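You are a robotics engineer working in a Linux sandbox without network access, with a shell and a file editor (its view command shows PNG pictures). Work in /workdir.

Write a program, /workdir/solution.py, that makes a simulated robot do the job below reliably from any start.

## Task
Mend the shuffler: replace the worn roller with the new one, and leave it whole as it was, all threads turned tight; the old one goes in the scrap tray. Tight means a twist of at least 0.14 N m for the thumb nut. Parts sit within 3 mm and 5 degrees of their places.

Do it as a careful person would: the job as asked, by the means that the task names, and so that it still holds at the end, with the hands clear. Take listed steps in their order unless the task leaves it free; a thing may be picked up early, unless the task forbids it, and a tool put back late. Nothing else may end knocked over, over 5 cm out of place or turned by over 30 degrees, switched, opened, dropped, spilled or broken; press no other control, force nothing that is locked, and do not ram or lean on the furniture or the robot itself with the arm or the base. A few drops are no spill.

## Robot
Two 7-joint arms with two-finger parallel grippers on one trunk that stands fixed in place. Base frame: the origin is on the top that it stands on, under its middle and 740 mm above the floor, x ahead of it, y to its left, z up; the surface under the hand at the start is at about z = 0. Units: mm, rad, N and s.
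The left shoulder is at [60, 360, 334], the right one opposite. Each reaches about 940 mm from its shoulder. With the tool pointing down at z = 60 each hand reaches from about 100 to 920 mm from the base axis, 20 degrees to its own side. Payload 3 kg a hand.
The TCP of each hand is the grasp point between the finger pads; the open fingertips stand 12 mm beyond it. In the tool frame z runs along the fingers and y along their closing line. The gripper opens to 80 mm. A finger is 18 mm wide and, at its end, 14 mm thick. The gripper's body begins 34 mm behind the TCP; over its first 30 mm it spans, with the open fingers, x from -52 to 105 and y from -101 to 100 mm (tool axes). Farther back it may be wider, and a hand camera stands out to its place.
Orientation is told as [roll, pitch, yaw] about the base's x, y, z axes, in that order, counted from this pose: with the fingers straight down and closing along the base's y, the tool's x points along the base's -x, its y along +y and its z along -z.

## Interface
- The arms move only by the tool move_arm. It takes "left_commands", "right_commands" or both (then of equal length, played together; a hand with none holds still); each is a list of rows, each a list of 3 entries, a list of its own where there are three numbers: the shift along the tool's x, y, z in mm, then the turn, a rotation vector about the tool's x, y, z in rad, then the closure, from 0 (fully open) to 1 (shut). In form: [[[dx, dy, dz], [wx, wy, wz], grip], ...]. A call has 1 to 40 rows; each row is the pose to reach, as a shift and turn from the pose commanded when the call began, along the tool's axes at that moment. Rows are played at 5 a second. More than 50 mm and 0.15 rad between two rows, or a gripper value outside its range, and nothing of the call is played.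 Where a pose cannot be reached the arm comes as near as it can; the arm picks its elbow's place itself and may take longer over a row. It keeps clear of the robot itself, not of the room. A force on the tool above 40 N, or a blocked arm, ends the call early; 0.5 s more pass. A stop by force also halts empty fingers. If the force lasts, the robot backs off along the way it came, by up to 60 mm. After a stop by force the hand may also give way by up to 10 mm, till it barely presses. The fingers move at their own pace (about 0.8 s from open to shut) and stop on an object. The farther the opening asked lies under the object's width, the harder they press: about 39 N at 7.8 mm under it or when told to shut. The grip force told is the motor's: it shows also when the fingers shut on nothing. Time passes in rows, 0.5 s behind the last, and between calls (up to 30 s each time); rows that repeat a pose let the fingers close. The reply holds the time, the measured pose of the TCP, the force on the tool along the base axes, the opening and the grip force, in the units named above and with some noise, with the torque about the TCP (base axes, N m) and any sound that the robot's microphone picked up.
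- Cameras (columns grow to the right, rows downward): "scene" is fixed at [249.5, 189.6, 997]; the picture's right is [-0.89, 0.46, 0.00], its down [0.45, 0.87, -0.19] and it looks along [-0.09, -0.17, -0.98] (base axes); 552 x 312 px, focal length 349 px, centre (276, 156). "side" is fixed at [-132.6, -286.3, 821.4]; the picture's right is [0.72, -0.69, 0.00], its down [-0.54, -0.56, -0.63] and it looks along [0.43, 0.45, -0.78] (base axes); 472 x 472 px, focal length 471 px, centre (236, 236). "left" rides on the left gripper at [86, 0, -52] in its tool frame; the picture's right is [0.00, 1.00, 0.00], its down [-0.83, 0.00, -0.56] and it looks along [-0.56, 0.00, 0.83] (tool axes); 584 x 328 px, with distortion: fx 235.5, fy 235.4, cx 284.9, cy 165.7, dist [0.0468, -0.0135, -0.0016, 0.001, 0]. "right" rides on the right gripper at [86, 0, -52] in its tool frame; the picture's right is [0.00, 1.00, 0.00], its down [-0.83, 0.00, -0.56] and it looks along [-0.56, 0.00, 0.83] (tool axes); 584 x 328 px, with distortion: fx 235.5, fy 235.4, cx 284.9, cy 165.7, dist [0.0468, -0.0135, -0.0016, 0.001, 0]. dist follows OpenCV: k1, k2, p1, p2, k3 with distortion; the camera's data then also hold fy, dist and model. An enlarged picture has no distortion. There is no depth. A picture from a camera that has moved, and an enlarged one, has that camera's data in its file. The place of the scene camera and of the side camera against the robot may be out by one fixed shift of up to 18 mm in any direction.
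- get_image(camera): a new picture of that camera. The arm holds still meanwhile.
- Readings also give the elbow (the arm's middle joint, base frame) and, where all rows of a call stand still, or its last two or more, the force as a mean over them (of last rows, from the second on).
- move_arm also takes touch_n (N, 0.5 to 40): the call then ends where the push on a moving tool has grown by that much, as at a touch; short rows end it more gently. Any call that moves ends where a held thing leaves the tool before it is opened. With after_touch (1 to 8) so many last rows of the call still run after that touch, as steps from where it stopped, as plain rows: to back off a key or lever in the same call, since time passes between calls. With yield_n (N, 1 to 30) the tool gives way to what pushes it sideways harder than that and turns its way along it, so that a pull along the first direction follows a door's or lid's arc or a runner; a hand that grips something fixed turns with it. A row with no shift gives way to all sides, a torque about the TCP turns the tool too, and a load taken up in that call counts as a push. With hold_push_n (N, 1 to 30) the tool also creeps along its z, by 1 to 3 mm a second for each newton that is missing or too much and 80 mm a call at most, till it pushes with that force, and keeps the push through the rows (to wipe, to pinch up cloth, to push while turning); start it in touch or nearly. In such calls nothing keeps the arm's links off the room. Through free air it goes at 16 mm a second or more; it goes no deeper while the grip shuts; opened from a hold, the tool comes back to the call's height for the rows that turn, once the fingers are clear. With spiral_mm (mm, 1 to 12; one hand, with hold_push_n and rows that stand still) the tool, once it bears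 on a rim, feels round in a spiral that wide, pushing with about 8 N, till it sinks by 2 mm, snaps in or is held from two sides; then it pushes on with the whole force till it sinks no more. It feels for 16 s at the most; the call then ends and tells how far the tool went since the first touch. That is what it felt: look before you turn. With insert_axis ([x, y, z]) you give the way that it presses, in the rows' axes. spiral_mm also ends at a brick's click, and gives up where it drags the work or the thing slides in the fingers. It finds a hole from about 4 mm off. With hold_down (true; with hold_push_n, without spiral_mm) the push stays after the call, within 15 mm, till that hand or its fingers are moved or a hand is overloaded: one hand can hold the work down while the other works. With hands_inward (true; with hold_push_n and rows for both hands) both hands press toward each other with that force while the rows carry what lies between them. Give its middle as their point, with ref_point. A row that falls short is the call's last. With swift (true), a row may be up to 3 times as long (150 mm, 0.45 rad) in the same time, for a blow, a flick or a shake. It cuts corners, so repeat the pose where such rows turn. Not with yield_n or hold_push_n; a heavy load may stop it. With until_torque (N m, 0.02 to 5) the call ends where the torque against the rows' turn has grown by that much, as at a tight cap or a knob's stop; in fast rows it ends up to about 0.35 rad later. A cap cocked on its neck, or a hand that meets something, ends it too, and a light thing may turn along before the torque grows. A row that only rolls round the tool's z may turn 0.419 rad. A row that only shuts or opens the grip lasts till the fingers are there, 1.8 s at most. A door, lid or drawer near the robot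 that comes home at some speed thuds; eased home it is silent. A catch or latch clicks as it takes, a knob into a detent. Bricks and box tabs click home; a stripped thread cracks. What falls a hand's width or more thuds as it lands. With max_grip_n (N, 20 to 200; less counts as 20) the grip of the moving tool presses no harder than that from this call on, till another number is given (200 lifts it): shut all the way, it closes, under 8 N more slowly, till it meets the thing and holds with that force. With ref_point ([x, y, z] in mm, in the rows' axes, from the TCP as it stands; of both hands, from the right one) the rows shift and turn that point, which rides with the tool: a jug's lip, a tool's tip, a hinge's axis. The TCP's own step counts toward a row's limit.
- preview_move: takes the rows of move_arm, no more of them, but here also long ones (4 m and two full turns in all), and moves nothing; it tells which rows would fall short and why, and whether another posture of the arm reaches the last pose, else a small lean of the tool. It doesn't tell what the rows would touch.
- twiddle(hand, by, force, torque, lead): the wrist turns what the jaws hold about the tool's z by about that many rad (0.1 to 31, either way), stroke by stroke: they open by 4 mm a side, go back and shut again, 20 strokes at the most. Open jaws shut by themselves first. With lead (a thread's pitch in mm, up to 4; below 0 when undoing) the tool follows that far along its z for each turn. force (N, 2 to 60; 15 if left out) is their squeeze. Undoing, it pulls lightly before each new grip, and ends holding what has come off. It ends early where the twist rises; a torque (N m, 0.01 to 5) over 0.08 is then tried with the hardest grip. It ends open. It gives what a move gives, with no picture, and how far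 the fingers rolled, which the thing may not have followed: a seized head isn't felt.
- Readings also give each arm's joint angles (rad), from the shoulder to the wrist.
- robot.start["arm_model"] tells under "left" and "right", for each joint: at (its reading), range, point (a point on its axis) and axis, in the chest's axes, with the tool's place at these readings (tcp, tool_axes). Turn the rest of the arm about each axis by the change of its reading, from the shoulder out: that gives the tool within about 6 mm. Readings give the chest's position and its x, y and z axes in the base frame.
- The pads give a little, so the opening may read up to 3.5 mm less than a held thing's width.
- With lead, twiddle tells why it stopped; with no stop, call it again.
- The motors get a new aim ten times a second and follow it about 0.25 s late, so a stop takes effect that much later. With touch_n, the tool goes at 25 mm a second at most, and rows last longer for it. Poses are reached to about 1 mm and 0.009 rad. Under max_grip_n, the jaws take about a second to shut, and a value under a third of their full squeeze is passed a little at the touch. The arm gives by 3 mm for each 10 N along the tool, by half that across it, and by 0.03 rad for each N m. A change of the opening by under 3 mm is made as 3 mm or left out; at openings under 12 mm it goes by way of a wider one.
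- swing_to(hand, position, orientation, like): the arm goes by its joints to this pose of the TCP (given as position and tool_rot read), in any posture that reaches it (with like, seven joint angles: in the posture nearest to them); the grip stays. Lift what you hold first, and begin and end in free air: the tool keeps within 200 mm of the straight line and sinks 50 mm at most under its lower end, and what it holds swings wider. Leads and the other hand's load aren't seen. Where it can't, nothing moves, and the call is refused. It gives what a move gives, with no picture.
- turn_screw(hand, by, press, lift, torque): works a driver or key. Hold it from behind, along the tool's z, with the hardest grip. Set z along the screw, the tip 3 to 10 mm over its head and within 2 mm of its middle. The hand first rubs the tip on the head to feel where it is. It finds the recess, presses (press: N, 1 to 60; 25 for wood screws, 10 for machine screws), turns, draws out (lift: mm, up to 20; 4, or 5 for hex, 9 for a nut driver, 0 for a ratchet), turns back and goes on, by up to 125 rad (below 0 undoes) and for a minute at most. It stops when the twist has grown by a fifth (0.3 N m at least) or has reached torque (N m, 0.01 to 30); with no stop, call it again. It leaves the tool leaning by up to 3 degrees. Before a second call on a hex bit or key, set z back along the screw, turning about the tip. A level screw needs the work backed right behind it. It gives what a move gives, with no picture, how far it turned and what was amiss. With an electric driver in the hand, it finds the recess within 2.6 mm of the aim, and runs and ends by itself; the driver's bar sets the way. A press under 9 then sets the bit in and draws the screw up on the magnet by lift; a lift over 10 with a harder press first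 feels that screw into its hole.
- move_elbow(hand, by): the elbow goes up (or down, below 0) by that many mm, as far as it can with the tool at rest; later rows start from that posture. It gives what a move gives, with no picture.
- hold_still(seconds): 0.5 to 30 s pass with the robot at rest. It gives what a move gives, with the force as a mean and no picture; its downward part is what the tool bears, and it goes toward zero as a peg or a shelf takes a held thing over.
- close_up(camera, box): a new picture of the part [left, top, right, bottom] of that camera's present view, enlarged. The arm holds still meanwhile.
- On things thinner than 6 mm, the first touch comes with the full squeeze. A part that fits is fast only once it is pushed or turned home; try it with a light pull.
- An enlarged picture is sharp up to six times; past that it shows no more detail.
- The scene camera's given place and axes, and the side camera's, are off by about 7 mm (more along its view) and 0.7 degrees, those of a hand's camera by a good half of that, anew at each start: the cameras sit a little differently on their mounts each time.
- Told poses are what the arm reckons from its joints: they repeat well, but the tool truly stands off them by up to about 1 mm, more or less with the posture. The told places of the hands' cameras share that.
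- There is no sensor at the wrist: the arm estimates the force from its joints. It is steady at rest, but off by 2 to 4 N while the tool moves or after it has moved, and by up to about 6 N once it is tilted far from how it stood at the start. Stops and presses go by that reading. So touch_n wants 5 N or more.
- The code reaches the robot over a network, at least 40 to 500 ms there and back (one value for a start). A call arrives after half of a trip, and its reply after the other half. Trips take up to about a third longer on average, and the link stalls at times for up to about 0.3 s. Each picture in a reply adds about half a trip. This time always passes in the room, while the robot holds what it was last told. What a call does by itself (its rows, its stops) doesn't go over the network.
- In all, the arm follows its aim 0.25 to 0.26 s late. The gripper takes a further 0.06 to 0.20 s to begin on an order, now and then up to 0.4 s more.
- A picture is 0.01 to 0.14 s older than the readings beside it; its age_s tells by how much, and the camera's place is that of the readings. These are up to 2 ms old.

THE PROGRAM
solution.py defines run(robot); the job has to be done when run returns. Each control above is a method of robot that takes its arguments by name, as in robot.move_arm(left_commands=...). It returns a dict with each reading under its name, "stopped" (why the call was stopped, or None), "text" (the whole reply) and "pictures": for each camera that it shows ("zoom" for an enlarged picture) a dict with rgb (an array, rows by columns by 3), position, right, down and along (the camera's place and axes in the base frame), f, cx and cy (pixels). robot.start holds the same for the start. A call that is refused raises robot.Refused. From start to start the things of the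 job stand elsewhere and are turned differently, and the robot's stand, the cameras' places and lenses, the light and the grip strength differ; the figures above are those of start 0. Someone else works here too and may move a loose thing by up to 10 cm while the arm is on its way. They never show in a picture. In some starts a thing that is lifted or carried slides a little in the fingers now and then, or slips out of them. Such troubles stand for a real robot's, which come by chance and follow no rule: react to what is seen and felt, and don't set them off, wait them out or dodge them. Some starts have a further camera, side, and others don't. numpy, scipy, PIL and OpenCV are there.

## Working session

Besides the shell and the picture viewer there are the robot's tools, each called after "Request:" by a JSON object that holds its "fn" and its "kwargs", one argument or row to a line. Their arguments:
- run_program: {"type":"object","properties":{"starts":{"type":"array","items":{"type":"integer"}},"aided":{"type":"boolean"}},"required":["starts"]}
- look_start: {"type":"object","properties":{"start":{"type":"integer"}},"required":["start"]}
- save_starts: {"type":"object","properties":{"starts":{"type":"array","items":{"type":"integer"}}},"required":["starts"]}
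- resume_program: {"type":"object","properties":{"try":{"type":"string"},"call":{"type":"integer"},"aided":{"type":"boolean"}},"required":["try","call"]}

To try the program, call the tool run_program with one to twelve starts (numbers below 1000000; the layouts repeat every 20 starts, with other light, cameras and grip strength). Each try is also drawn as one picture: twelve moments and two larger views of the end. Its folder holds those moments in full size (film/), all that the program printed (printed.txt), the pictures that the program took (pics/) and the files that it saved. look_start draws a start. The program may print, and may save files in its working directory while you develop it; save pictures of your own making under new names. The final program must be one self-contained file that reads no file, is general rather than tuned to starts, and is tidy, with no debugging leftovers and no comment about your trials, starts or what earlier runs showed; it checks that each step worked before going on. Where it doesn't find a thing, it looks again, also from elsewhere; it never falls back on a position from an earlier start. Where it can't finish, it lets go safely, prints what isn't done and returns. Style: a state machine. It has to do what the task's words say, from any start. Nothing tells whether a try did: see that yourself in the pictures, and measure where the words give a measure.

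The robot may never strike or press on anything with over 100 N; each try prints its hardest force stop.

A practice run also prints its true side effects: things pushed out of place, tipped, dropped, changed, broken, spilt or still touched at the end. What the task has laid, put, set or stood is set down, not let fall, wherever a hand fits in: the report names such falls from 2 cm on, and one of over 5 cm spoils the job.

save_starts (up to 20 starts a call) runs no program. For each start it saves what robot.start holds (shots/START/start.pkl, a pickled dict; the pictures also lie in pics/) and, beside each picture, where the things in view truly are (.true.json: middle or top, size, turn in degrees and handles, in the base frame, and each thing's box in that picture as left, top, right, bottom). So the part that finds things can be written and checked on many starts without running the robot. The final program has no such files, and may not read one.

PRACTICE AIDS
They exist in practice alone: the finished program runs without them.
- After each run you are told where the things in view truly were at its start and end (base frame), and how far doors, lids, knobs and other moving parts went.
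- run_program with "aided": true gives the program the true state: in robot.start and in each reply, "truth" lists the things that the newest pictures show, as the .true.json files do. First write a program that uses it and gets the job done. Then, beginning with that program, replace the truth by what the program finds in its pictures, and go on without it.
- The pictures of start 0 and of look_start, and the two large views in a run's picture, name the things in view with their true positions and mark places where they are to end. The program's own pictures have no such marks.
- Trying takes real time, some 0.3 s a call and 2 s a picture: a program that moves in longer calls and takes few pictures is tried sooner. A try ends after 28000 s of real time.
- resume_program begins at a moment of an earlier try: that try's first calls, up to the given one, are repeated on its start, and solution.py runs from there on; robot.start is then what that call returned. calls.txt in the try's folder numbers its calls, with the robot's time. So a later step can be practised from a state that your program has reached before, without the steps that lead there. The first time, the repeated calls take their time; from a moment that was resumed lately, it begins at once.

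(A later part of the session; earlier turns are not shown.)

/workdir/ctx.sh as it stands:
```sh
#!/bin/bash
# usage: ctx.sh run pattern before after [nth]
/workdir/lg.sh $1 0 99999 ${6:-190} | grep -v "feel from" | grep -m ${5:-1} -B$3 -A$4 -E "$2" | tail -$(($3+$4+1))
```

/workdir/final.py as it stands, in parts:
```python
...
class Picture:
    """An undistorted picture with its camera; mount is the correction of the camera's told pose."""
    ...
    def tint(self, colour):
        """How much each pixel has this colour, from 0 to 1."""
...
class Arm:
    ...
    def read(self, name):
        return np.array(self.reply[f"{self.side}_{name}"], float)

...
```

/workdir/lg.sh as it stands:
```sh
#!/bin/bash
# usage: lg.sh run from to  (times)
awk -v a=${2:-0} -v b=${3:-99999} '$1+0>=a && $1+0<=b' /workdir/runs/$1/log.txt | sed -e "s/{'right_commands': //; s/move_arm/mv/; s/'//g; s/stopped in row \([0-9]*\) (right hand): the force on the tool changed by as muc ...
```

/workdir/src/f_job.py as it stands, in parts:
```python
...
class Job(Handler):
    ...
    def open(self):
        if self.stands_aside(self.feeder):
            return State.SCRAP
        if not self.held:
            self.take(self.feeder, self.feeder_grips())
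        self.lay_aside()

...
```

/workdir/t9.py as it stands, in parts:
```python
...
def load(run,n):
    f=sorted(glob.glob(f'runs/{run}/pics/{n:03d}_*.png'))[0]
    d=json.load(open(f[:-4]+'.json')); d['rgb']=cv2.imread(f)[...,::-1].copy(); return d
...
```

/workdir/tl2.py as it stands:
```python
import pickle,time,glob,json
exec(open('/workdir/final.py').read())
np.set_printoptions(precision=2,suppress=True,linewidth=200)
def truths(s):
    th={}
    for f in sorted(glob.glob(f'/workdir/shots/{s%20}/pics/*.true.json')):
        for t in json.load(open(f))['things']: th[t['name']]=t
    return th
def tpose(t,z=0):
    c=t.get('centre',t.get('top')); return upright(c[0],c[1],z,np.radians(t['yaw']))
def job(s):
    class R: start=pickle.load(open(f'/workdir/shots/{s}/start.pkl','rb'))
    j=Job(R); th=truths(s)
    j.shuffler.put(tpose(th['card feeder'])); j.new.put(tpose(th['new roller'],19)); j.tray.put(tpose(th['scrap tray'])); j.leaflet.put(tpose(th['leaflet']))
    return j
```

View /workdir/v/a.png

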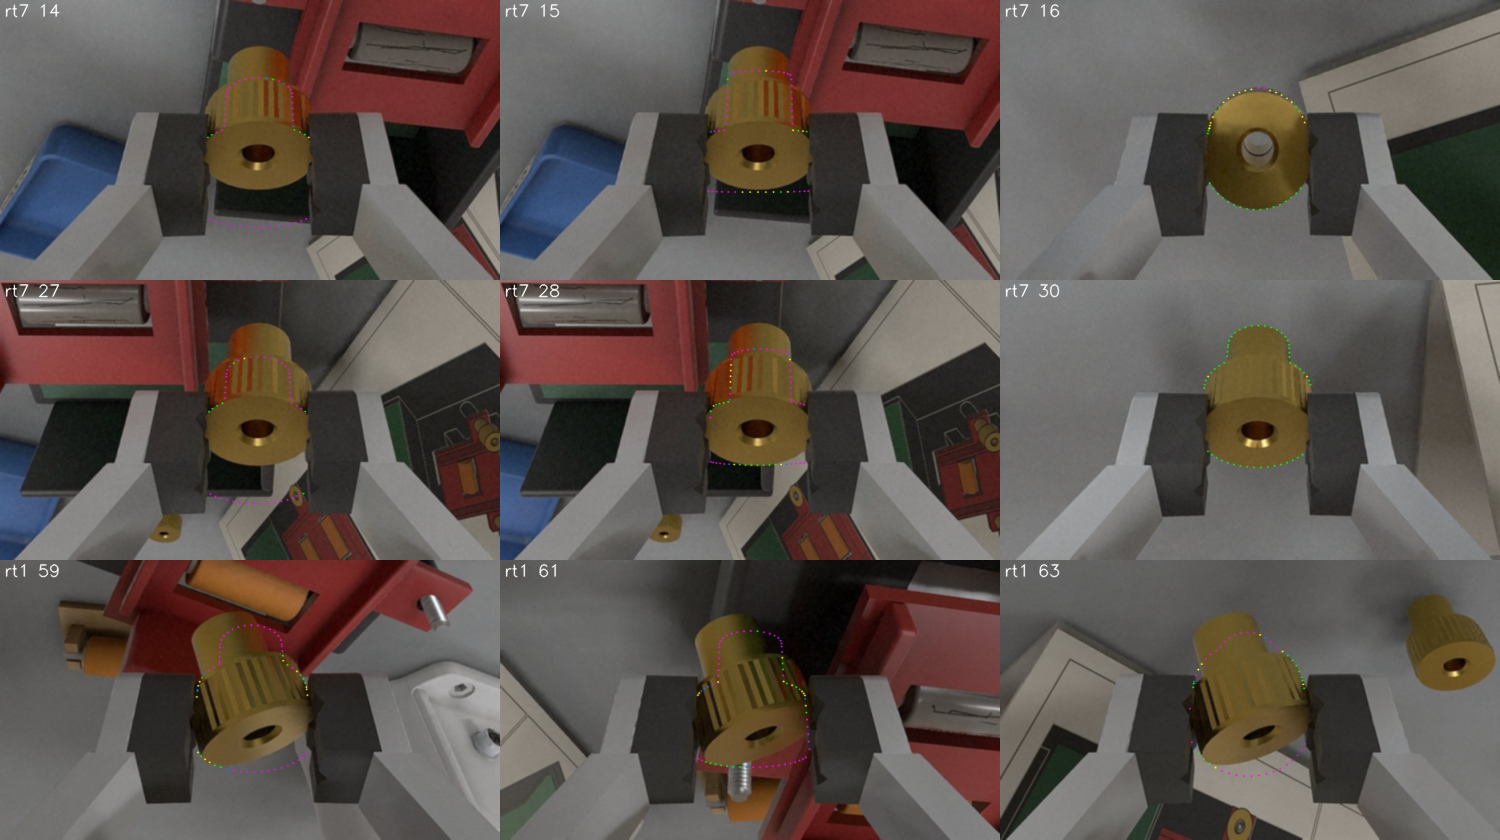

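```bash
cd /workdir; ./ctx.sh 016_start1 'does not lie as it did' 22 22 1 200 | cut -c1-200; grep -c "" runs/016_start1/log.txt; grep "!!" runs/016_start1/log.txt | cut -c1-120 | head -30
```

```text
 716.6 truth worn roller [215, 119, 111] -103/12
 716.6 fit099 worn roller check_hold pics 1 share 0.34 [215.1 119.1 115.5 180. -0.6 166.7] d [-1.24 0.04 -0.07 -0. 0.38 -0. ] 0.0s
 716.6 fit100 worn roller check_hold pics 1 share 0.33 [193.6 124.1 122.6 180. -48.8 166.7] d [20.85 -0.04 -7.14 0.01 48.66 -0.02] 0.0s
 721.1 #227 mv 16} -> [206.0, -179.8, 71.0] [0.002, 0.309, 0.813] F [-0.7, 0.1, 2.1] w 20.7 37.9 el [91, -314, 656] >> stops so far: 1, the hardest at 95 N 
 722.2 #228 hold_still {seconds: 0.5} -> [205.9, -179.7, 71.0] [0.002, 0.309, 0.813] F [-0.9, 0.2, 2.0] w 20.7 38.3 el [91, -314, 656] >> stops so far: 1, the hardest at 95 N 
 722.2 truth worn roller [206, -179, 66] -47/21
 722.2 fit101 scrap tray confirm pics 1 share 0.87 [ 204. -200.4 0.9 0. 0. -90.1] d [ 1.27 -0.09 0.88 0.03 0. 0. ] 0.0s
 722.2 fit102 scrap tray confirm pics 3 share 0.66 [ 204.2 -200.5 0.7 0.1 0.1 -90.2] d [ 0.11 0.18 0.7 0.07 0.09 -0.07] 0.1s
 723.8 #230 hold_still {seconds: 0.5} -> [206.0, -179.7, 71.0] [0.002, 0.309, 0.813] F [-0.7, 0.1, 2.1] w 20.7 37.5 el [91, -314, 656] >> stops so far: 1, the hardest at 95 N 
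 723.8 fit103 worn roller check_hold pics 1 share 0.61 [ 207.2 -178. 71. 179.9 -18.4 -133.5] d [-1.97 0.29 -0.66 -0.02 0.69 0.04] 0.0s
 723.8 fit104 worn roller check_hold pics 1 share 0.61 [ 207.2 -178. 71. 179.9 -18.4 -133.5] d [-1.99 0.3 -0.64 -0.02 0.67 0.03] 0.0s
 725.2 #232 mv 1} -> [205.0, -182.4, 43.9] [0.0, 0.283, 0.82] F [-0.6, -1.5, 1.4] w 20.7 37.9 el [124, -286, 645] >> stops so far: 1, the hardest at 95 N 
 727.5 #233 mv 8, touch_n: 5.0} -> [203.7, -183.3, 24.3] [0.002, 0.293, 0.815] F [-1.0, -1.3, 4.1] w 20.7 37.9 el [151, -267, 634] >> stops so far: 1, the hardest at 95 N | TOUCH 
 727.5 feel end err [-0.58 -0.41 3.71 0. 0. 0. ]
 728.8 #234 mv 2} -> [203.8, -183.3, 24.3] [0.002, 0.293, 0.815] F [-0.6, -0.6, 0.5] w 33.7 0.1 el [151, -267, 634] >> stops so far: 1, the hardest at 95 N 
 730.1 #235 mv 3} -> [212.1, -174.2, 68.0] [0.002, 0.291, 0.815] F [-0.7, -0.3, 0.6] w 33.7 0.1 el [97, -307, 653] >> stops so far: 1, the hardest at 95 N 
 731.7 #237 mv 4} -> [226.6, -159.4, 96.5] [-0.003, 0.351, 0.813] F [-1.4, -1.6, 0.1] w 33.7 0.0 el [83, -318, 656] >> stops so far: 1, the hardest at 95 N 
 732.9 #238 hold_still {seconds: 0.5} -> [226.5, -159.5, 96.5] [-0.003, 0.351, 0.813] F [-1.5, -1.6, 0.2] w 33.7 0.0 el [83, -318, 656] >> stops so far: 1, the hardest at 95 N 
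 732.9 truth worn roller [201, -185, 15] -43/11
 732.9 fit105 worn roller confirm pics 1 share 0.25 [ 204.7 -184.1 15.3 -0.1 -0. -44.2] d [ 1.63 -0.12 0.34 -0.1 0. -0.85] 0.0s
 732.9 fit106 worn roller confirm pics 1 share 0.00 [ 208.8 -174.3 -30.4 -7.6 -0. -43.4] d [ -2.19 9.8 -45.35 -7.64 -0.01 -0.03] 0.0s
 732.9 fit107 worn roller confirm pics 1 share 0.00 [ 205.1 -178.5 -33.5 9.6 0. -43.5] d [ -1.99 4.21 -48.46 9.62 -0.01 -0.16] 0.0s
 732.9 !! lay Retry(the worn roller does not lie as it did)
 732.9 !! scrap Retry(the worn roller does not lie as it did)
 732.9 == RECOVER
 734.5 #240 mv 2} -> [226.5, -159.5, 96.4] [-0.003, 0.351, 0.813] F [-1.4, -1.6, 0.1] w 39.4 0.2 el [83, -318, 656] >> stops so far: 1, the hardest at 95 N 
 735.8 #241 mv 3} -> [226.1, -159.5, 156.8] [-0.003, 0.351, 0.813] F [-1.0, 0.2, 1.9] w 39.4 0.1 el [29, -370, 659] >> stops so far: 1, the hardest at 95 N 
 735.8 == LOCATE worn roller
 737.7 #243 mv 5} -> [226.2, -160.4, 98.8] [0.0, 0.349, 0.815] F [-2.0, 0.4, 0.8] w 39.4 0.2 el [81, -324, 658] >> stops so far: 1, the hardest at 95 N 
 738.8 #244 hold_still {seconds: 0.5} -> [226.0, -160.5, 98.8] [0.0, 0.348, 0.815] F [-1.9, 0.4, 1.0] w 39.4 0.2 el [81, -324, 658] >> stops so far: 1, the hardest at 95 N 
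 743.9 #247 mv 19} -> [247.6, -126.6, 89.9] [0.0, -0.248, -0.754] F [-0.7, -2.0, 1.2] w 39.4 0.0 el [-59, -235, 610] >> stops so far: 1, the hardest at 95 N 
 745.1 #248 hold_still {seconds: 0.5} -> [247.6, -126.6, 89.9] [0.0, -0.248, -0.752] F [-0.7, -1.9, 1.2] w 39.4 0.0 el [-59, -235, 610] >> stops so far: 1, the hardest at 95 N 
 747.1 #250 move_elbow {hand: right, by: 300} -> [247.6, -127.1, 89.8] [-0.002, -0.248, -0.754] F [-0.4, -1.8, 0.8] w 39.4 0.1 el [22, -270, 646] >> stops so far: 1, the hardest at 95 N 
 747.1 preview row 3, 4, 5 (row 3: joint 2, 4 at its end (1 is at the shoulder); short by 8.0 mm and 0.646 rad; another posture of the arm reaches the last 
 753.0 #253 mv 24} -> [290.5, -57.3, 182.4] [-0.002, -0.244, 1.88] F [0.7, -0.1, -1.3] w 39.4 0.1 el [66, -370, 660] >> stops so far: 1, the hardest at 95 N 
 757.7 #254 mv 20} -> [217.2, -168.8, 181.9] [-0.007, -0.25, -2.325] F [-0.9, -1.2, -0.9] w 39.4 0.1 el [36, -463, 643] >> stops so far: 1, the hardest at 95 N 
 758.8 #255 hold_still {seconds: 0.5} -> [217.3, -168.7, 181.9] [-0.007, -0.251, -2.325] F [-1.0, -1.0, -0.8] w 39.4 0.0 el [36, -463, 643] >> stops so far: 1, the hardest at 95 N 
 758.8 search drab 0.89 [ 200.1 -184.3 11. 0. 0. -43.4] 1.4s
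 758.8 search drab 0.68 [ 337. -314.3 28. 0. 0. -42.6] 1.6s
 758.8 search drab 0.68 [ 328.1 -295.8 47. 0. 0. 37.9] 1.4s
 758.8 search drab 0.60 [ 359.2 -208.8 66. 0. 0. -127.2] 1.6s
 758.8 search drab 0.66 [ 303.7 -138. 81. 0. 0. -65.9] 1.6s
 758.8 search drab 0.73 [ 39.5 -135.1 94. 0. 0. -125.9] 1.7s
 758.8 == FIND worn roller
 777.6 #258 mv 31} -> [334.3, -59.8, 401.0] [-0.003, 0.396, 1.299] F [0.0, -1.4, 0.4] w 39.4 0.1 el [31, -327, 658] >> stops so far: 1, the hardest at 95 N 
498
  528.1 !! unscrew Retry('the thumb nut slipped out of the fingers')
  599.9 !! lay Retry('the arm stopped on its way: stopped in row 6 (right hand): the force on the tool passed its limit 
  599.9 !! unscrew Retry('the arm stopped on its way: stopped in row 6 (right hand): the force on the tool passed its li
  732.9 !! lay Retry('the worn roller does not lie as it did')
  732.9 !! scrap Retry('the worn roller does not lie as it did')
  819.5 !! locate NoWay('there is no clear way there')
  819.5 !! recover NoWay('there is no clear way there')
  823.5 !! locate NoWay('there is no clear way there')
  823.5 !! recover NoWay('there is no clear way there')
  826.7 !! locate NoWay('there is no clear way there')
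  826.7 !! recover NoWay('there is no clear way there')
  830.0 !! locate NoWay('there is no clear way there')
  830.0 !! recover NoWay('there is no clear way there')
  833.2 !! locate NoWay('there is no clear way there')
  833.2 !! recover NoWay('there is no clear way there')
  836.5 !! locate NoWay('there is no clear way there')
  836.5 !! recover NoWay('there is no clear way there')
  839.7 !! locate NoWay('there is no clear way there')
  839.7 !! recover NoWay('there is no clear way there')
  843.0 !! locate NoWay('there is no clear way there')
  843.0 !! recover NoWay('there is no clear way there')
  846.2 !! locate NoWay('there is no clear way there')
  846.2 !! recover NoWay('there is no clear way there')
  849.5 !! locate NoWay('there is no clear way there')
  849.5 !! recover NoWay('there is no clear way there')
  852.8 !! locate NoWay('there is no clear way there')
  852.8 !! recover NoWay('there is no clear way there')
  856.0 !! locate NoWay('there is no clear way there')
  856.0 !! recover NoWay('there is no clear way there')
```

```bash
cd /workdir; cat > t13.py <<'E'
exec(open('tl2.py').read())
import re
def zooms(run): return [float(l.split()[1]) for l in open(f'runs/{run}/calls.txt') if 'close_up' in l]
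def pic(run,t,g=None):
    z=zooms(run); fs=sorted(glob.glob(f'runs/{run}/pics/*zoom*.png')); k=int(np.argmin(np.abs(np.array(z)-t)))
    d=json.load(open(fs[k][:-4]+'.json')); d['rgb']=cv2.imread(fs[k])[...,::-1].copy(); return d
def gains(run): return pickle.load(open(sorted(glob.glob(f'runs/{run}/*.pkl'))[0],'rb'))['gains']
SET=[('016_start1',738.8),('016_start1',745.1),('016_start1',758.8),('016_start1',779),('016_start100000',842),('016_start100000',848),('016_start100000',856),('016_start4',624),('016_start7',585),('016_start4',12)]
if __name__=='__main__':
    ims=[]
    for run,t in SET:
        p=Picture(pic(run,t),gains(run))
        a=(np.clip(p.rgb,0,1)*255).astype('u1')[...,::-1]
        v=p.hsv[...,2]; b=cv2.applyColorMap((np.clip(v/.7,0,1)*255).astype('u1'),cv2.COLORMAP_JET)
        c=cv2.cvtColor((p.tint('drab')*255).astype('u1'),cv2.COLOR_GRAY2BGR)
        ims.append(cv2.resize(np.hstack([a,b,c]),(990,200)))
    cv2.imwrite('v/a.png',np.vstack([np.hstack(ims[i:i+2]) for i in range(0,10,2)]))
E
python3 t13.py
```

```text
(no output)
```

View /workdir/v/a.png

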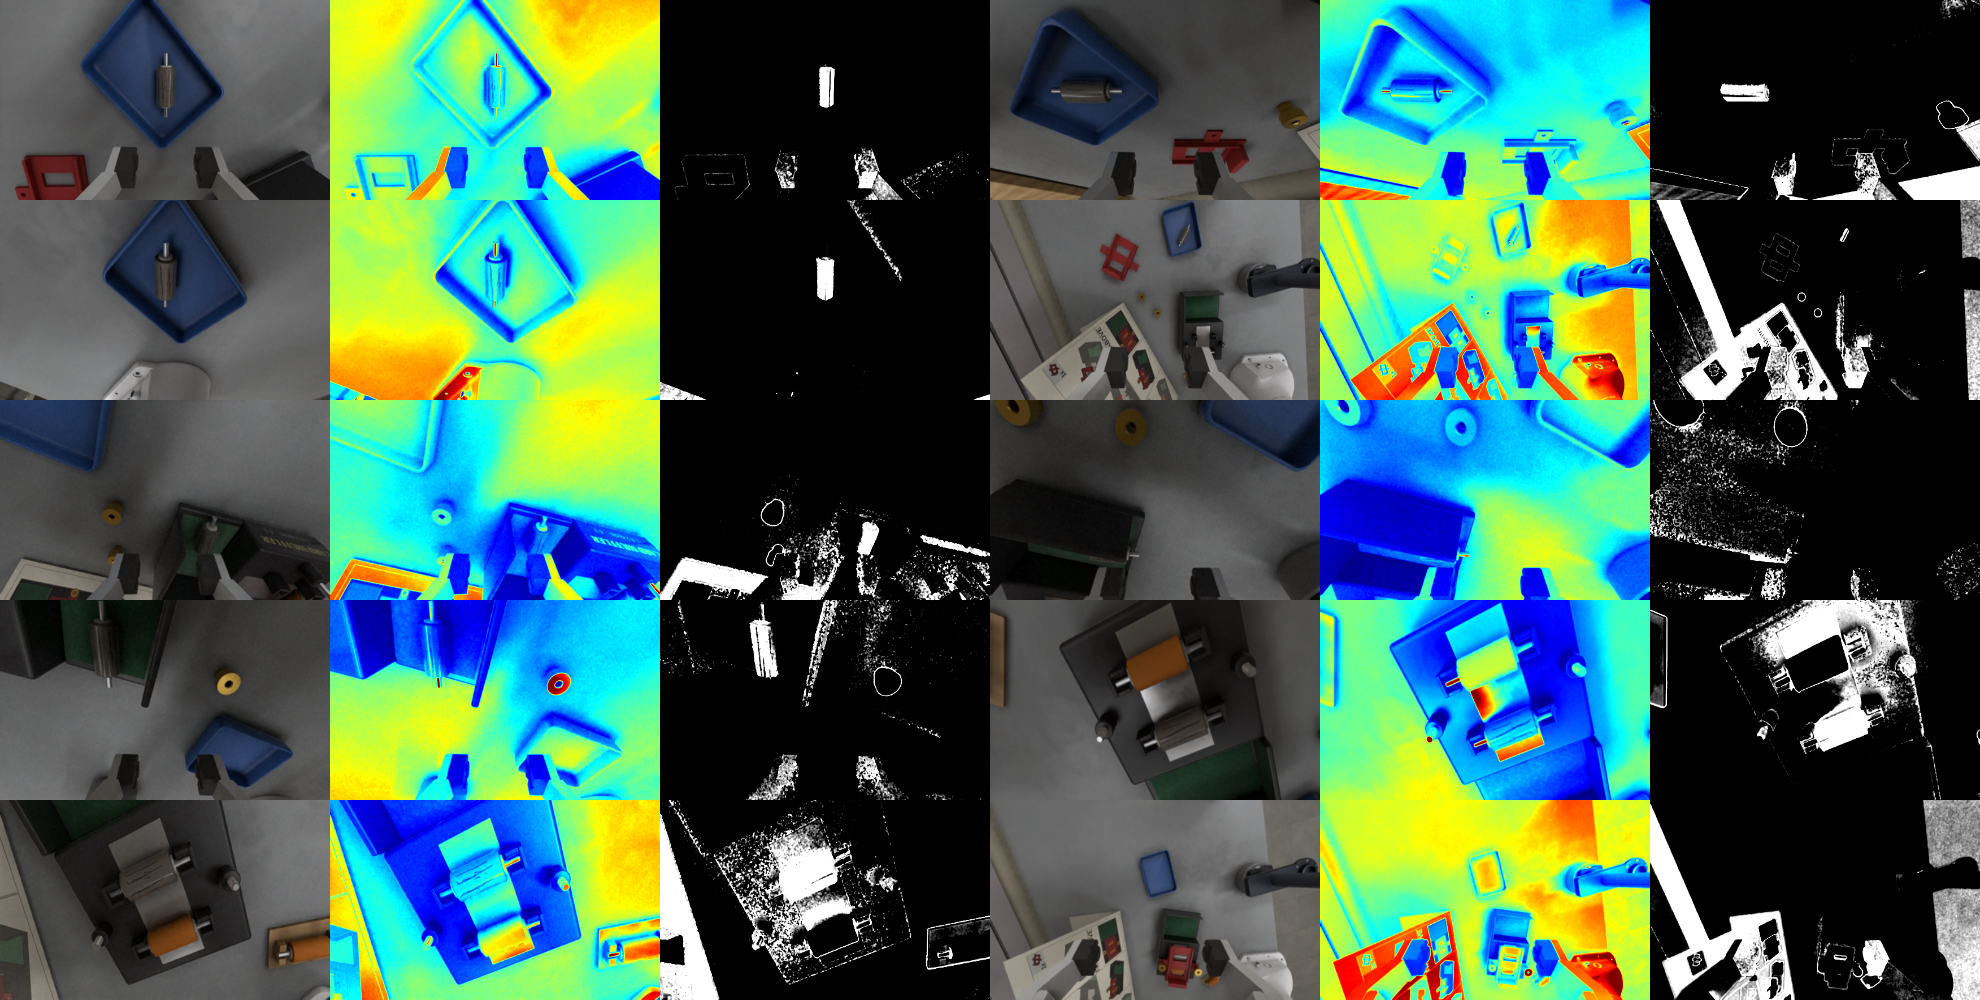

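```bash
cd /workdir; ./lg.sh 016_start1 280 600 330 | grep -v "feel from\|hold_still\|confirm" | sed 's/; worn roller.*//' | cut -c1-330 | head -50
```

```text
 280.7 #67 mv 2, touch_n: 5.0} -> [341.8, 18.7, 22.5] [0.001, -0.059, -0.857] F [-1.5, -0.5, 4.6] w 20.7 37.4 el [151, -165, 579] >> TOUCH 
 280.7 feel end err [ 0.25 -0.08 5.73 -0. 0. 0. ]
 282.1 #68 mv 2} -> [341.8, 18.7, 22.4] [0.001, -0.059, -0.857] F [-0.7, 0.5, 2.0] w 33.7 0.2 el [152, -165, 580] 
 283.2 #69 mv 2} -> [339.7, 21.0, 67.2] [-0.004, -0.063, -0.866] F [-1.7, 0.2, 1.2] w 33.7 0.0 el [133, -194, 606] 
 285.1 #71 mv 5} -> [369.8, -13.5, 105.7] [0.007, -0.002, -0.863] F [-0.9, -0.9, 0.2] w 33.7 0.1 el [136, -238, 627] 
 286.2 truth thumb nut [342, 19, 12] 86/0
 286.2 == UNSCREW
 286.2 == REACH_ROUND thumb nut
 289.6 #75 mv 10} -> [191.9, 137.1, 181.3] [0.0, 0.352, -0.471] F [-0.5, -0.2, 1.5] w 33.7 0.0 el [94, -242, 636] 
 290.8 preview row 5 (row 5: the arm would meet the other arm; short by 5.0 mm and 0.628 rad; another posture of the arm reaches the last pose)
 297.2 #80 mv 23} -> [264.3, 70.1, 180.4] [0.003, 0.355, 2.173] F [1.1, 0.0, 1.0] w 33.7 0.0 el [99, -246, 637] 
 302.0 #81 mv 21} -> [157.5, 125.1, 181.0] [-0.005, 0.351, -2.053] F [1.2, 0.4, 2.0] w 33.7 0.1 el [81, -272, 648] 
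 305.0 #84 mv 2} -> [157.7, 125.1, 181.1] [-0.005, 0.351, -2.053] F [1.1, 0.4, 2.2] w 37.7 0.1 el [81, -272, 648] 
 310.1 #86 mv 21} -> [229.3, 145.7, 136.9] [-0.006, 0.003, 2.091] F [0.0, -0.2, 0.9] w 37.7 0.0 el [106, -204, 617] 
 313.3 #89 mv 1} -> [230.5, 147.1, 122.0] [0.002, -0.003, 2.093] F [-1.0, 0.0, 1.0] w 37.7 0.0 el [109, -193, 611] 
 314.9 #90 mv 5, touch_n: 7.0} -> [229.2, 147.1, 101.8] [0.003, -0.002, 2.084] F [-0.9, -0.5, 2.3] w 37.7 0.0 el [113, -182, 602] 
 314.9 feel end err [-0.65 0.55 -0.17 0. -0. -0.01]
 314.9 grip [ 0. 0. 23.8 0. 0. -150. ] 38 [0. 0. 0.]
 379.0 #91 twiddle {hand: right, by: -31, force: 20, lead: -1.0} -> [230.1, 146.1, 104.2] [0.009, -0.002, -1.045] F [0.5, -1.0, 0.6] w 35.0 0.0 el [257, -238, 565] >> fingers rolled: -15.708 | strokes: 6 
 450.6 #92 twiddle {hand: right, by: -31, force: 20, lead: -1.0} -> [230.5, 145.2, 106.5] [0.003, 0.016, -1.035] F [-0.1, -1.1, 1.4] w 33.0 0.1 el [282, -254, 548] >> fingers rolled: -15.708 | strokes: 6 
 517.2 #93 twiddle {hand: right, by: -31, force: 20, lead: -1.0} -> [229.9, 144.6, 108.5] [-0.011, -0.005, 3.116] F [-0.5, -1.7, -0.5] w 33.3 0.0 el [216, -227, 587] >> fingers rolled: -10.455 | strokes: 6 
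 525.8 #94 twiddle {hand: right, by: -31, force: 20, lead: -1.0} -> [231.7, 143.8, 113.1] [-0.007, 0.012, -1.066] F [0.5, -0.5, 0.6] w 22.1 17.9 el [288, -261, 545] >> fingers rolled: -2.094 | strokes: 2 | stopped: it has come off its thread and is still held STOP it has come off its thread and is still held
 526.9 #95 mv 2} -> [231.6, 143.8, 112.9] [-0.007, 0.012, -1.066] F [0.4, -0.4, 0.6] w 21.8 36.9 el [288, -260, 546] 
 528.1 #96 mv 2} -> [232.0, 143.4, 141.4] [-0.007, 0.012, -1.066] F [-1.6, 0.2, -0.5] w 5.4 0.2 el [280, -272, 558] >> stopped in row 2 (right hand): the held thing left the tool; the commanded pose is now the measured one 
 528.1 !! unscrew Retry(the thumb nut slipped out of the fingers)
 528.1 == RECOVER
 529.8 #97 mv 2} -> [232.0, 143.4, 141.4] [-0.007, 0.012, -1.066] F [-1.5, 0.2, -0.5] w 40.1 0.1 el [280, -272, 558] 
 530.9 #98 mv 2} -> [231.7, 143.3, 160.1] [-0.007, 0.012, -1.066] F [-0.3, 0.2, 0.0] w 40.1 0.1 el [275, -281, 567] 
 530.9 == LOCATE thumb nut
 532.1 #99 move_elbow {hand: right, by: 300} -> [231.8, 143.2, 160.0] [-0.009, 0.012, -1.066] F [-0.5, -1.3, 1.2] w 40.1 0.1 el [214, -258, 603] 
 537.0 #101 mv 20} -> [235.9, 140.2, 169.6] [-0.003, 0.005, 2.609] F [0.9, 1.4, 1.4] w 40.1 0.1 el [149, -243, 625] 
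 541.7 #102 mv 20} -> [240.1, 138.2, 168.4] [-0.002, 0.002, -0.127] F [0.9, -2.4, 0.5] w 40.1 0.1 el [128, -234, 628] 
 543.6 #103 mv 6} -> [240.0, 136.5, 168.9] [0.007, -0.005, -0.663] F [-2.9, 0.0, 0.6] w 40.1 0.0 el [122, -234, 629] 
 544.8 truth card shuffler [172, 98, 46] -91/0; card feeder [173, 145, 90] -90/0; feed roller [173, 170, 69] -91/11; thumb nut [231, 145, 97] -112/0
 549.9 #107 mv 20} -> [232.0, 136.2, 169.0] [0.005, -0.001, 1.969] F [0.3, -0.4, 0.7] w 40.1 0.0 el [141, -242, 628] 
 554.0 #108 mv 17} -> [225.3, 134.8, 169.2] [-0.002, -0.002, -2.234] F [-0.3, -2.1, 0.4] w 40.1 0.1 el [163, -252, 625] 
 559.3 #112 mv 15} -> [223.5, 150.3, 169.2] [0.0, 0.0, 2.478] F [-1.1, 0.3, 0.2] w 40.1 0.0 el [148, -235, 623] 
 560.5 search brass 0.21 [211.2 113.8 0. 0. 0. -95.8] 2.4s
 560.5 search brass 0.21 [217.1 120.8 17. 0. 0. -8. ] 1.9s
 560.5 search brass 0.20 [ 216.8 155.9 36. 0. 0. -173.2] 1.6s
 560.5 search brass 0.18 [228.8 143.8 55. 0. 0. 98.4] 1.4s
 560.5 search brass 0.40 [ 236.9 140.9 70. 0. 0. -170. ] 0.9s
 560.5 search brass 0.77 [ 231.4 144.6 83. 0. 0. -133.8] 0.7s
 560.5 located thumb nut [ 231.1 144.4 84. 2.3 -0. -135.6] None centre [230.8 144.7 95.9] tilt 2 0.70 0.70 0.71 0.70 0.71 0.39 0.35 0.30 0.35 0.43 0.44 0.43 0.37 0.58 0.47 0.40 0.47 0.60 0.57 0.47
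 560.5 overlays up to 48
 560.5 == UNSCREW
 560.5 == REACH_ROUND thumb nut
 573.8 #116 mv 4} -> [196.1, 172.6, 189.2] [0.0, 0.0, 2.478] F [0.9, -0.9, -0.6] w 40.1 0.0 el [140, -231, 623] 
 579.1 #120 mv 15} -> [256.0, 180.6, 187.2] [-0.003, 0.0, 0.906] F [-0.8, -1.8, 2.2] w 40.1 0.1 el [147, -217, 615] 
 581.8 #123 mv 2} -> [256.0, 180.5, 187.1] [-0.003, 0.0, 0.906] F [-0.8, -1.7, 2.2] w 37.1 0.0 el [147, -217, 615] 
```

```bash
cd /workdir; for f in runs/01[2-6]_*/log.txt; do echo "$f: $(grep twiddle $f | grep "'by': -31" | sed -E 's/.*-> \[[-0-9.]+, [-0-9.]+, ([-0-9.]+)\].* w ([0-9.]+) ([0-9.]+) .*/\1(\2)/' | tr '\n' ' ') $(grep -c 'left the tool' $f)"; done; grep -h twiddle runs/016_start4/log.txt | head -4 | cut -c1-600
```

```text
runs/012_start0/log.txt:  0
runs/012_start12/log.txt:  0
runs/012_start9/log.txt:  0
runs/013_start0/log.txt: 103.7(34.9) 106.8(33.1) 112.7(20.9) 104.6(33.1) 107.7(33.1) 113.7(20.9)  0
runs/013_start12/log.txt: 105.9(34.9) 109.2(32.9) 115.6(21.1) 102.4(34.9) 103.3(32.9) 103.7(33.5) 105.1(35.5) 106.2(34.9) 107.7(32.9) 108.5(21.2)  1
runs/013_start9/log.txt: 104.6(35.0) 107.2(32.9) 113.1(20.9) 104.8(35.0) 107.2(32.9) 113.5(20.9)  0
runs/014_start1/log.txt: 104.5(35.0) 106.6(33.0) 112.7(21.1) 104.8(35.0) 106.5(33.0) 112.3(21.1)  0
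runs/014_start10/log.txt: 104.5(32.9) 108.5(34.0) 114.6(20.7) 106.5(32.9) 108.5(32.9) 111.2(32.9) 116.6(20.7)  0
runs/014_start14/log.txt: 104.0(35.0) 107.2(33.0) 113.0(21.0) 104.4(35.0) 107.0(33.0) 112.6(21.0)  0
runs/014_start16/log.txt: 104.8(34.9) 107.5(33.1) 114.5(20.9) 105.7(34.9) 107.4(32.8) 114.1(20.9)  0
runs/014_start18/log.txt: 104.3(35.2) 107.1(35.0) 112.6(21.0) 104.3(35.0) 106.8(33.0) 113.1(21.0)  0
runs/014_start2/log.txt: 104.3(35.0) 106.7(34.0) 112.8(21.1) 105.4(35.0) 107.8(34.0) 113.3(21.1)  0
runs/014_start3/log.txt: 105.4(33.1) 108.9(33.8) 114.8(20.9) 107.4(36.0) 111.0(32.9) 117.4(20.9)  0
runs/014_start4/log.txt: 105.1(35.0) 107.1(33.0) 113.7(20.9) 104.5(35.0) 107.0(33.0) 112.9(20.9)  0
runs/014_start5/log.txt: 105.0(34.9) 108.7(34.9) 114.2(22.1) 105.0(34.9) 107.2(32.9) 113.0(21.1)  1
runs/014_start6/log.txt: 104.9(35.0) 106.8(33.1) 113.7(21.1) 106.2(35.9) 109.8(32.9) 116.3(20.9)  0
runs/014_start7/log.txt: 106.8(34.0) 112.8(33.0) 120.5(21.0)  0
runs/014_start8/log.txt: 104.6(35.0) 107.0(33.0) 113.4(21.0) 105.8(35.0) 109.3(33.8) 118.1(21.8)  1
runs/015_start4/log.txt:  0
runs/016_start1/log.txt: 103.8(35.0) 106.4(33.0) 112.1(21.1) 104.2(35.0) 106.5(33.0) 108.5(33.3) 113.1(22.1)  1
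runs/016_start100000/log.txt: 104.8(34.9) 107.9(32.9) 114.9(21.1) 105.7(32.9) 109.5(33.8) 115.4(20.9)  2
runs/016_start4/log.txt: 104.9(35.0) 107.9(35.0) 114.9(20.9) 104.8(35.0) 106.8(33.0) 111.5(20.9)  0
runs/016_start7/log.txt: 107.4(34.0) 112.9(33.0) 120.1(21.0) 107.3(34.0) 113.3(33.0) 120.8(20.8)  0
  144.4    #50 twiddle {'hand': 'right', 'by': -31, 'force': 20, 'lead': -1.0} -> [259.8, 206.8, 104.9] [0.009, -0.003, -1.104] F [-0.4, -0.9, 0.7] w 35.0 0.0 el [282, -210, 522] >> fingers rolled: -15.533 | strokes: 6 
  218.7    #51 twiddle {'hand': 'right', 'by': -31, 'force': 20, 'lead': -1.0} -> [259.4, 206.4, 107.9] [0.011, 0.0, -1.1] F [0.5, -1.1, -0.7] w 35.0 0.0 el [288, -216, 518] >> fingers rolled: -15.708 | strokes: 6 
  263.5    #52 twiddle {'hand': 'right', 'by': -31, 'force': 20, 'lead': -1.0} -> [259.6, 205.3, 114.9] [0.007, 0.005, -1.103] F [0.2, -1.5, -0.3] w 20.9 17.3 el [288, -220, 521] >> fingers rolled: -9.425 | strokes: 4 | stopped: it has come off its thread and is still held STOP it has come off its thread and is still held
  384.1    #86 twiddle {'hand': 'right', 'by': -31, 'force': 20, 'lead': -1.0} -> [366.8, 161.7, 104.8] [0.002, -0.004, -1.433] F [0.6, -0.2, -0.4] w 35.0 0.0 el [301, -249, 525] >> fingers rolled: -15.725 | strokes: 7 
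```

```bash
cd /workdir; grep -h "keys" runs/016_start4/log.txt; for f in runs/014_*/log.txt; do echo "$f: $(grep twiddle $f | grep "'by': 31" | sed -E 's/.*-> \[[-0-9.]+, [-0-9.]+, ([-0-9.]+)\].* w ([0-9.]+) ([0-9.]+) .*rolled: ([-0-9.]+).*/\1(\4)/' | tr '\n' ' ')"; done; grep -h twiddle runs/014_start2/log.txt | tail -3 | cut -c1-500; cat runs/016_start1/printed.txt | head -20; ls runs/016_start1 | grep -v fit
```

```text
  144.4 keys ['stopped', 'text', 't', 'chest position', 'chest axes', 'fingers rolled', 'strokes', 'truth', 'pictures']
runs/014_start1/log.txt: 
runs/014_start10/log.txt: 
runs/014_start14/log.txt: 105.5(18.675) 101.6(15.533) 101.1(3.211) 106.7(19.373) 104.2(18.256) 
runs/014_start16/log.txt: 
runs/014_start18/log.txt: 105.1(15.882) 102.0(18.85) 100.8(3.211) 104.7(21.118) 102.4(16.912) 
runs/014_start2/log.txt: 106.1(16.581) 104.5(15.708) 103.4(5.69) 106.3(19.373) 104.0(15.708) 103.5(2.601) 
runs/014_start3/log.txt: 103.4(15.202) 100.8(15.708) 101.1(7.034) 103.9(17.628) 100.4(15.708) 99.4(4.8) 
runs/014_start4/log.txt: 
runs/014_start5/log.txt: 
runs/014_start6/log.txt: 
runs/014_start7/log.txt: 
runs/014_start8/log.txt: 108.7(5.76) 105.4(19.74) 103.3(12.654) 107.2(16.93) 104.9(14.678) 104.4(6.283) 
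 1017.2    #323 twiddle {'hand': 'right', 'by': 31, 'force': 20, 'lead': 1.0, 'torque': 0.22} -> [459.3, 72.9, 106.3] [-0.024, 0.04, -1.485] F [-1.5, 0.3, -1.0] w 35.0 0.1 el [174, -176, 578] >> fingers rolled: 19.373 | strokes: 7 
 1079.1    #324 twiddle {'hand': 'right', 'by': 31, 'force': 20, 'lead': 1.0, 'torque': 0.22} -> [459.3, 72.8, 104.0] [-0.028, 0.035, -1.49] F [-1.3, -0.9, -0.4] w 33.0 0.1 el [174, -174, 576] >> fingers rolled: 15.708 | strokes: 6 
 1104.0    #325 twiddle {'hand': 'right', 'by': 31, 'force': 20, 'lead': 1.0, 'torque': 0.22} -> [459.5, 72.9, 103.5] [0.026, 0.029, -0.178] F [-1.6, 0.3, -1.0] w 33.0 0.1 el [203, -200, 580] >> fingers rolled: 2.601 | strokes: 3 | stopped: the twist at the wrist rose to the torque asked for STOP the twist at the wrist rose to the torque asked for
While taking off the thumb nuts: the thumb nut slipped out of the fingers.
While taking off the thumb nuts: the arm stopped on its way: stopped in row 6 (right hand): the force on the tool passed its limit at 95 N (the readings are from after the stop); the commanded pose is now the measured one.
While putting the worn roller in the scrap tray: the worn roller does not lie as it did.
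While seeking a lost part: there is no clear way there.
While seeking a lost part: there is no clear way there.
While seeking a lost part: there is no clear way there.
While seeking a lost part: there is no clear way there.
While seeking a lost part: there is no clear way there.
While seeking a lost part: there is no clear way there.
While seeking a lost part: there is no clear way there.
While seeking a lost part: there is no clear way there.
While seeking a lost part: there is no clear way there.
While seeking a lost part: there is no clear way there.
While seeking a lost part: there is no clear way there.
While seeking a lost part: there is no clear way there.
Not done: putting the worn roller in the scrap tray; fitting the new roller; putting the card feeder back; screwing the thumb nuts tight; checking the work.
calls.txt
film
film.png
log.txt
pics
printed.txt
solution.py
```

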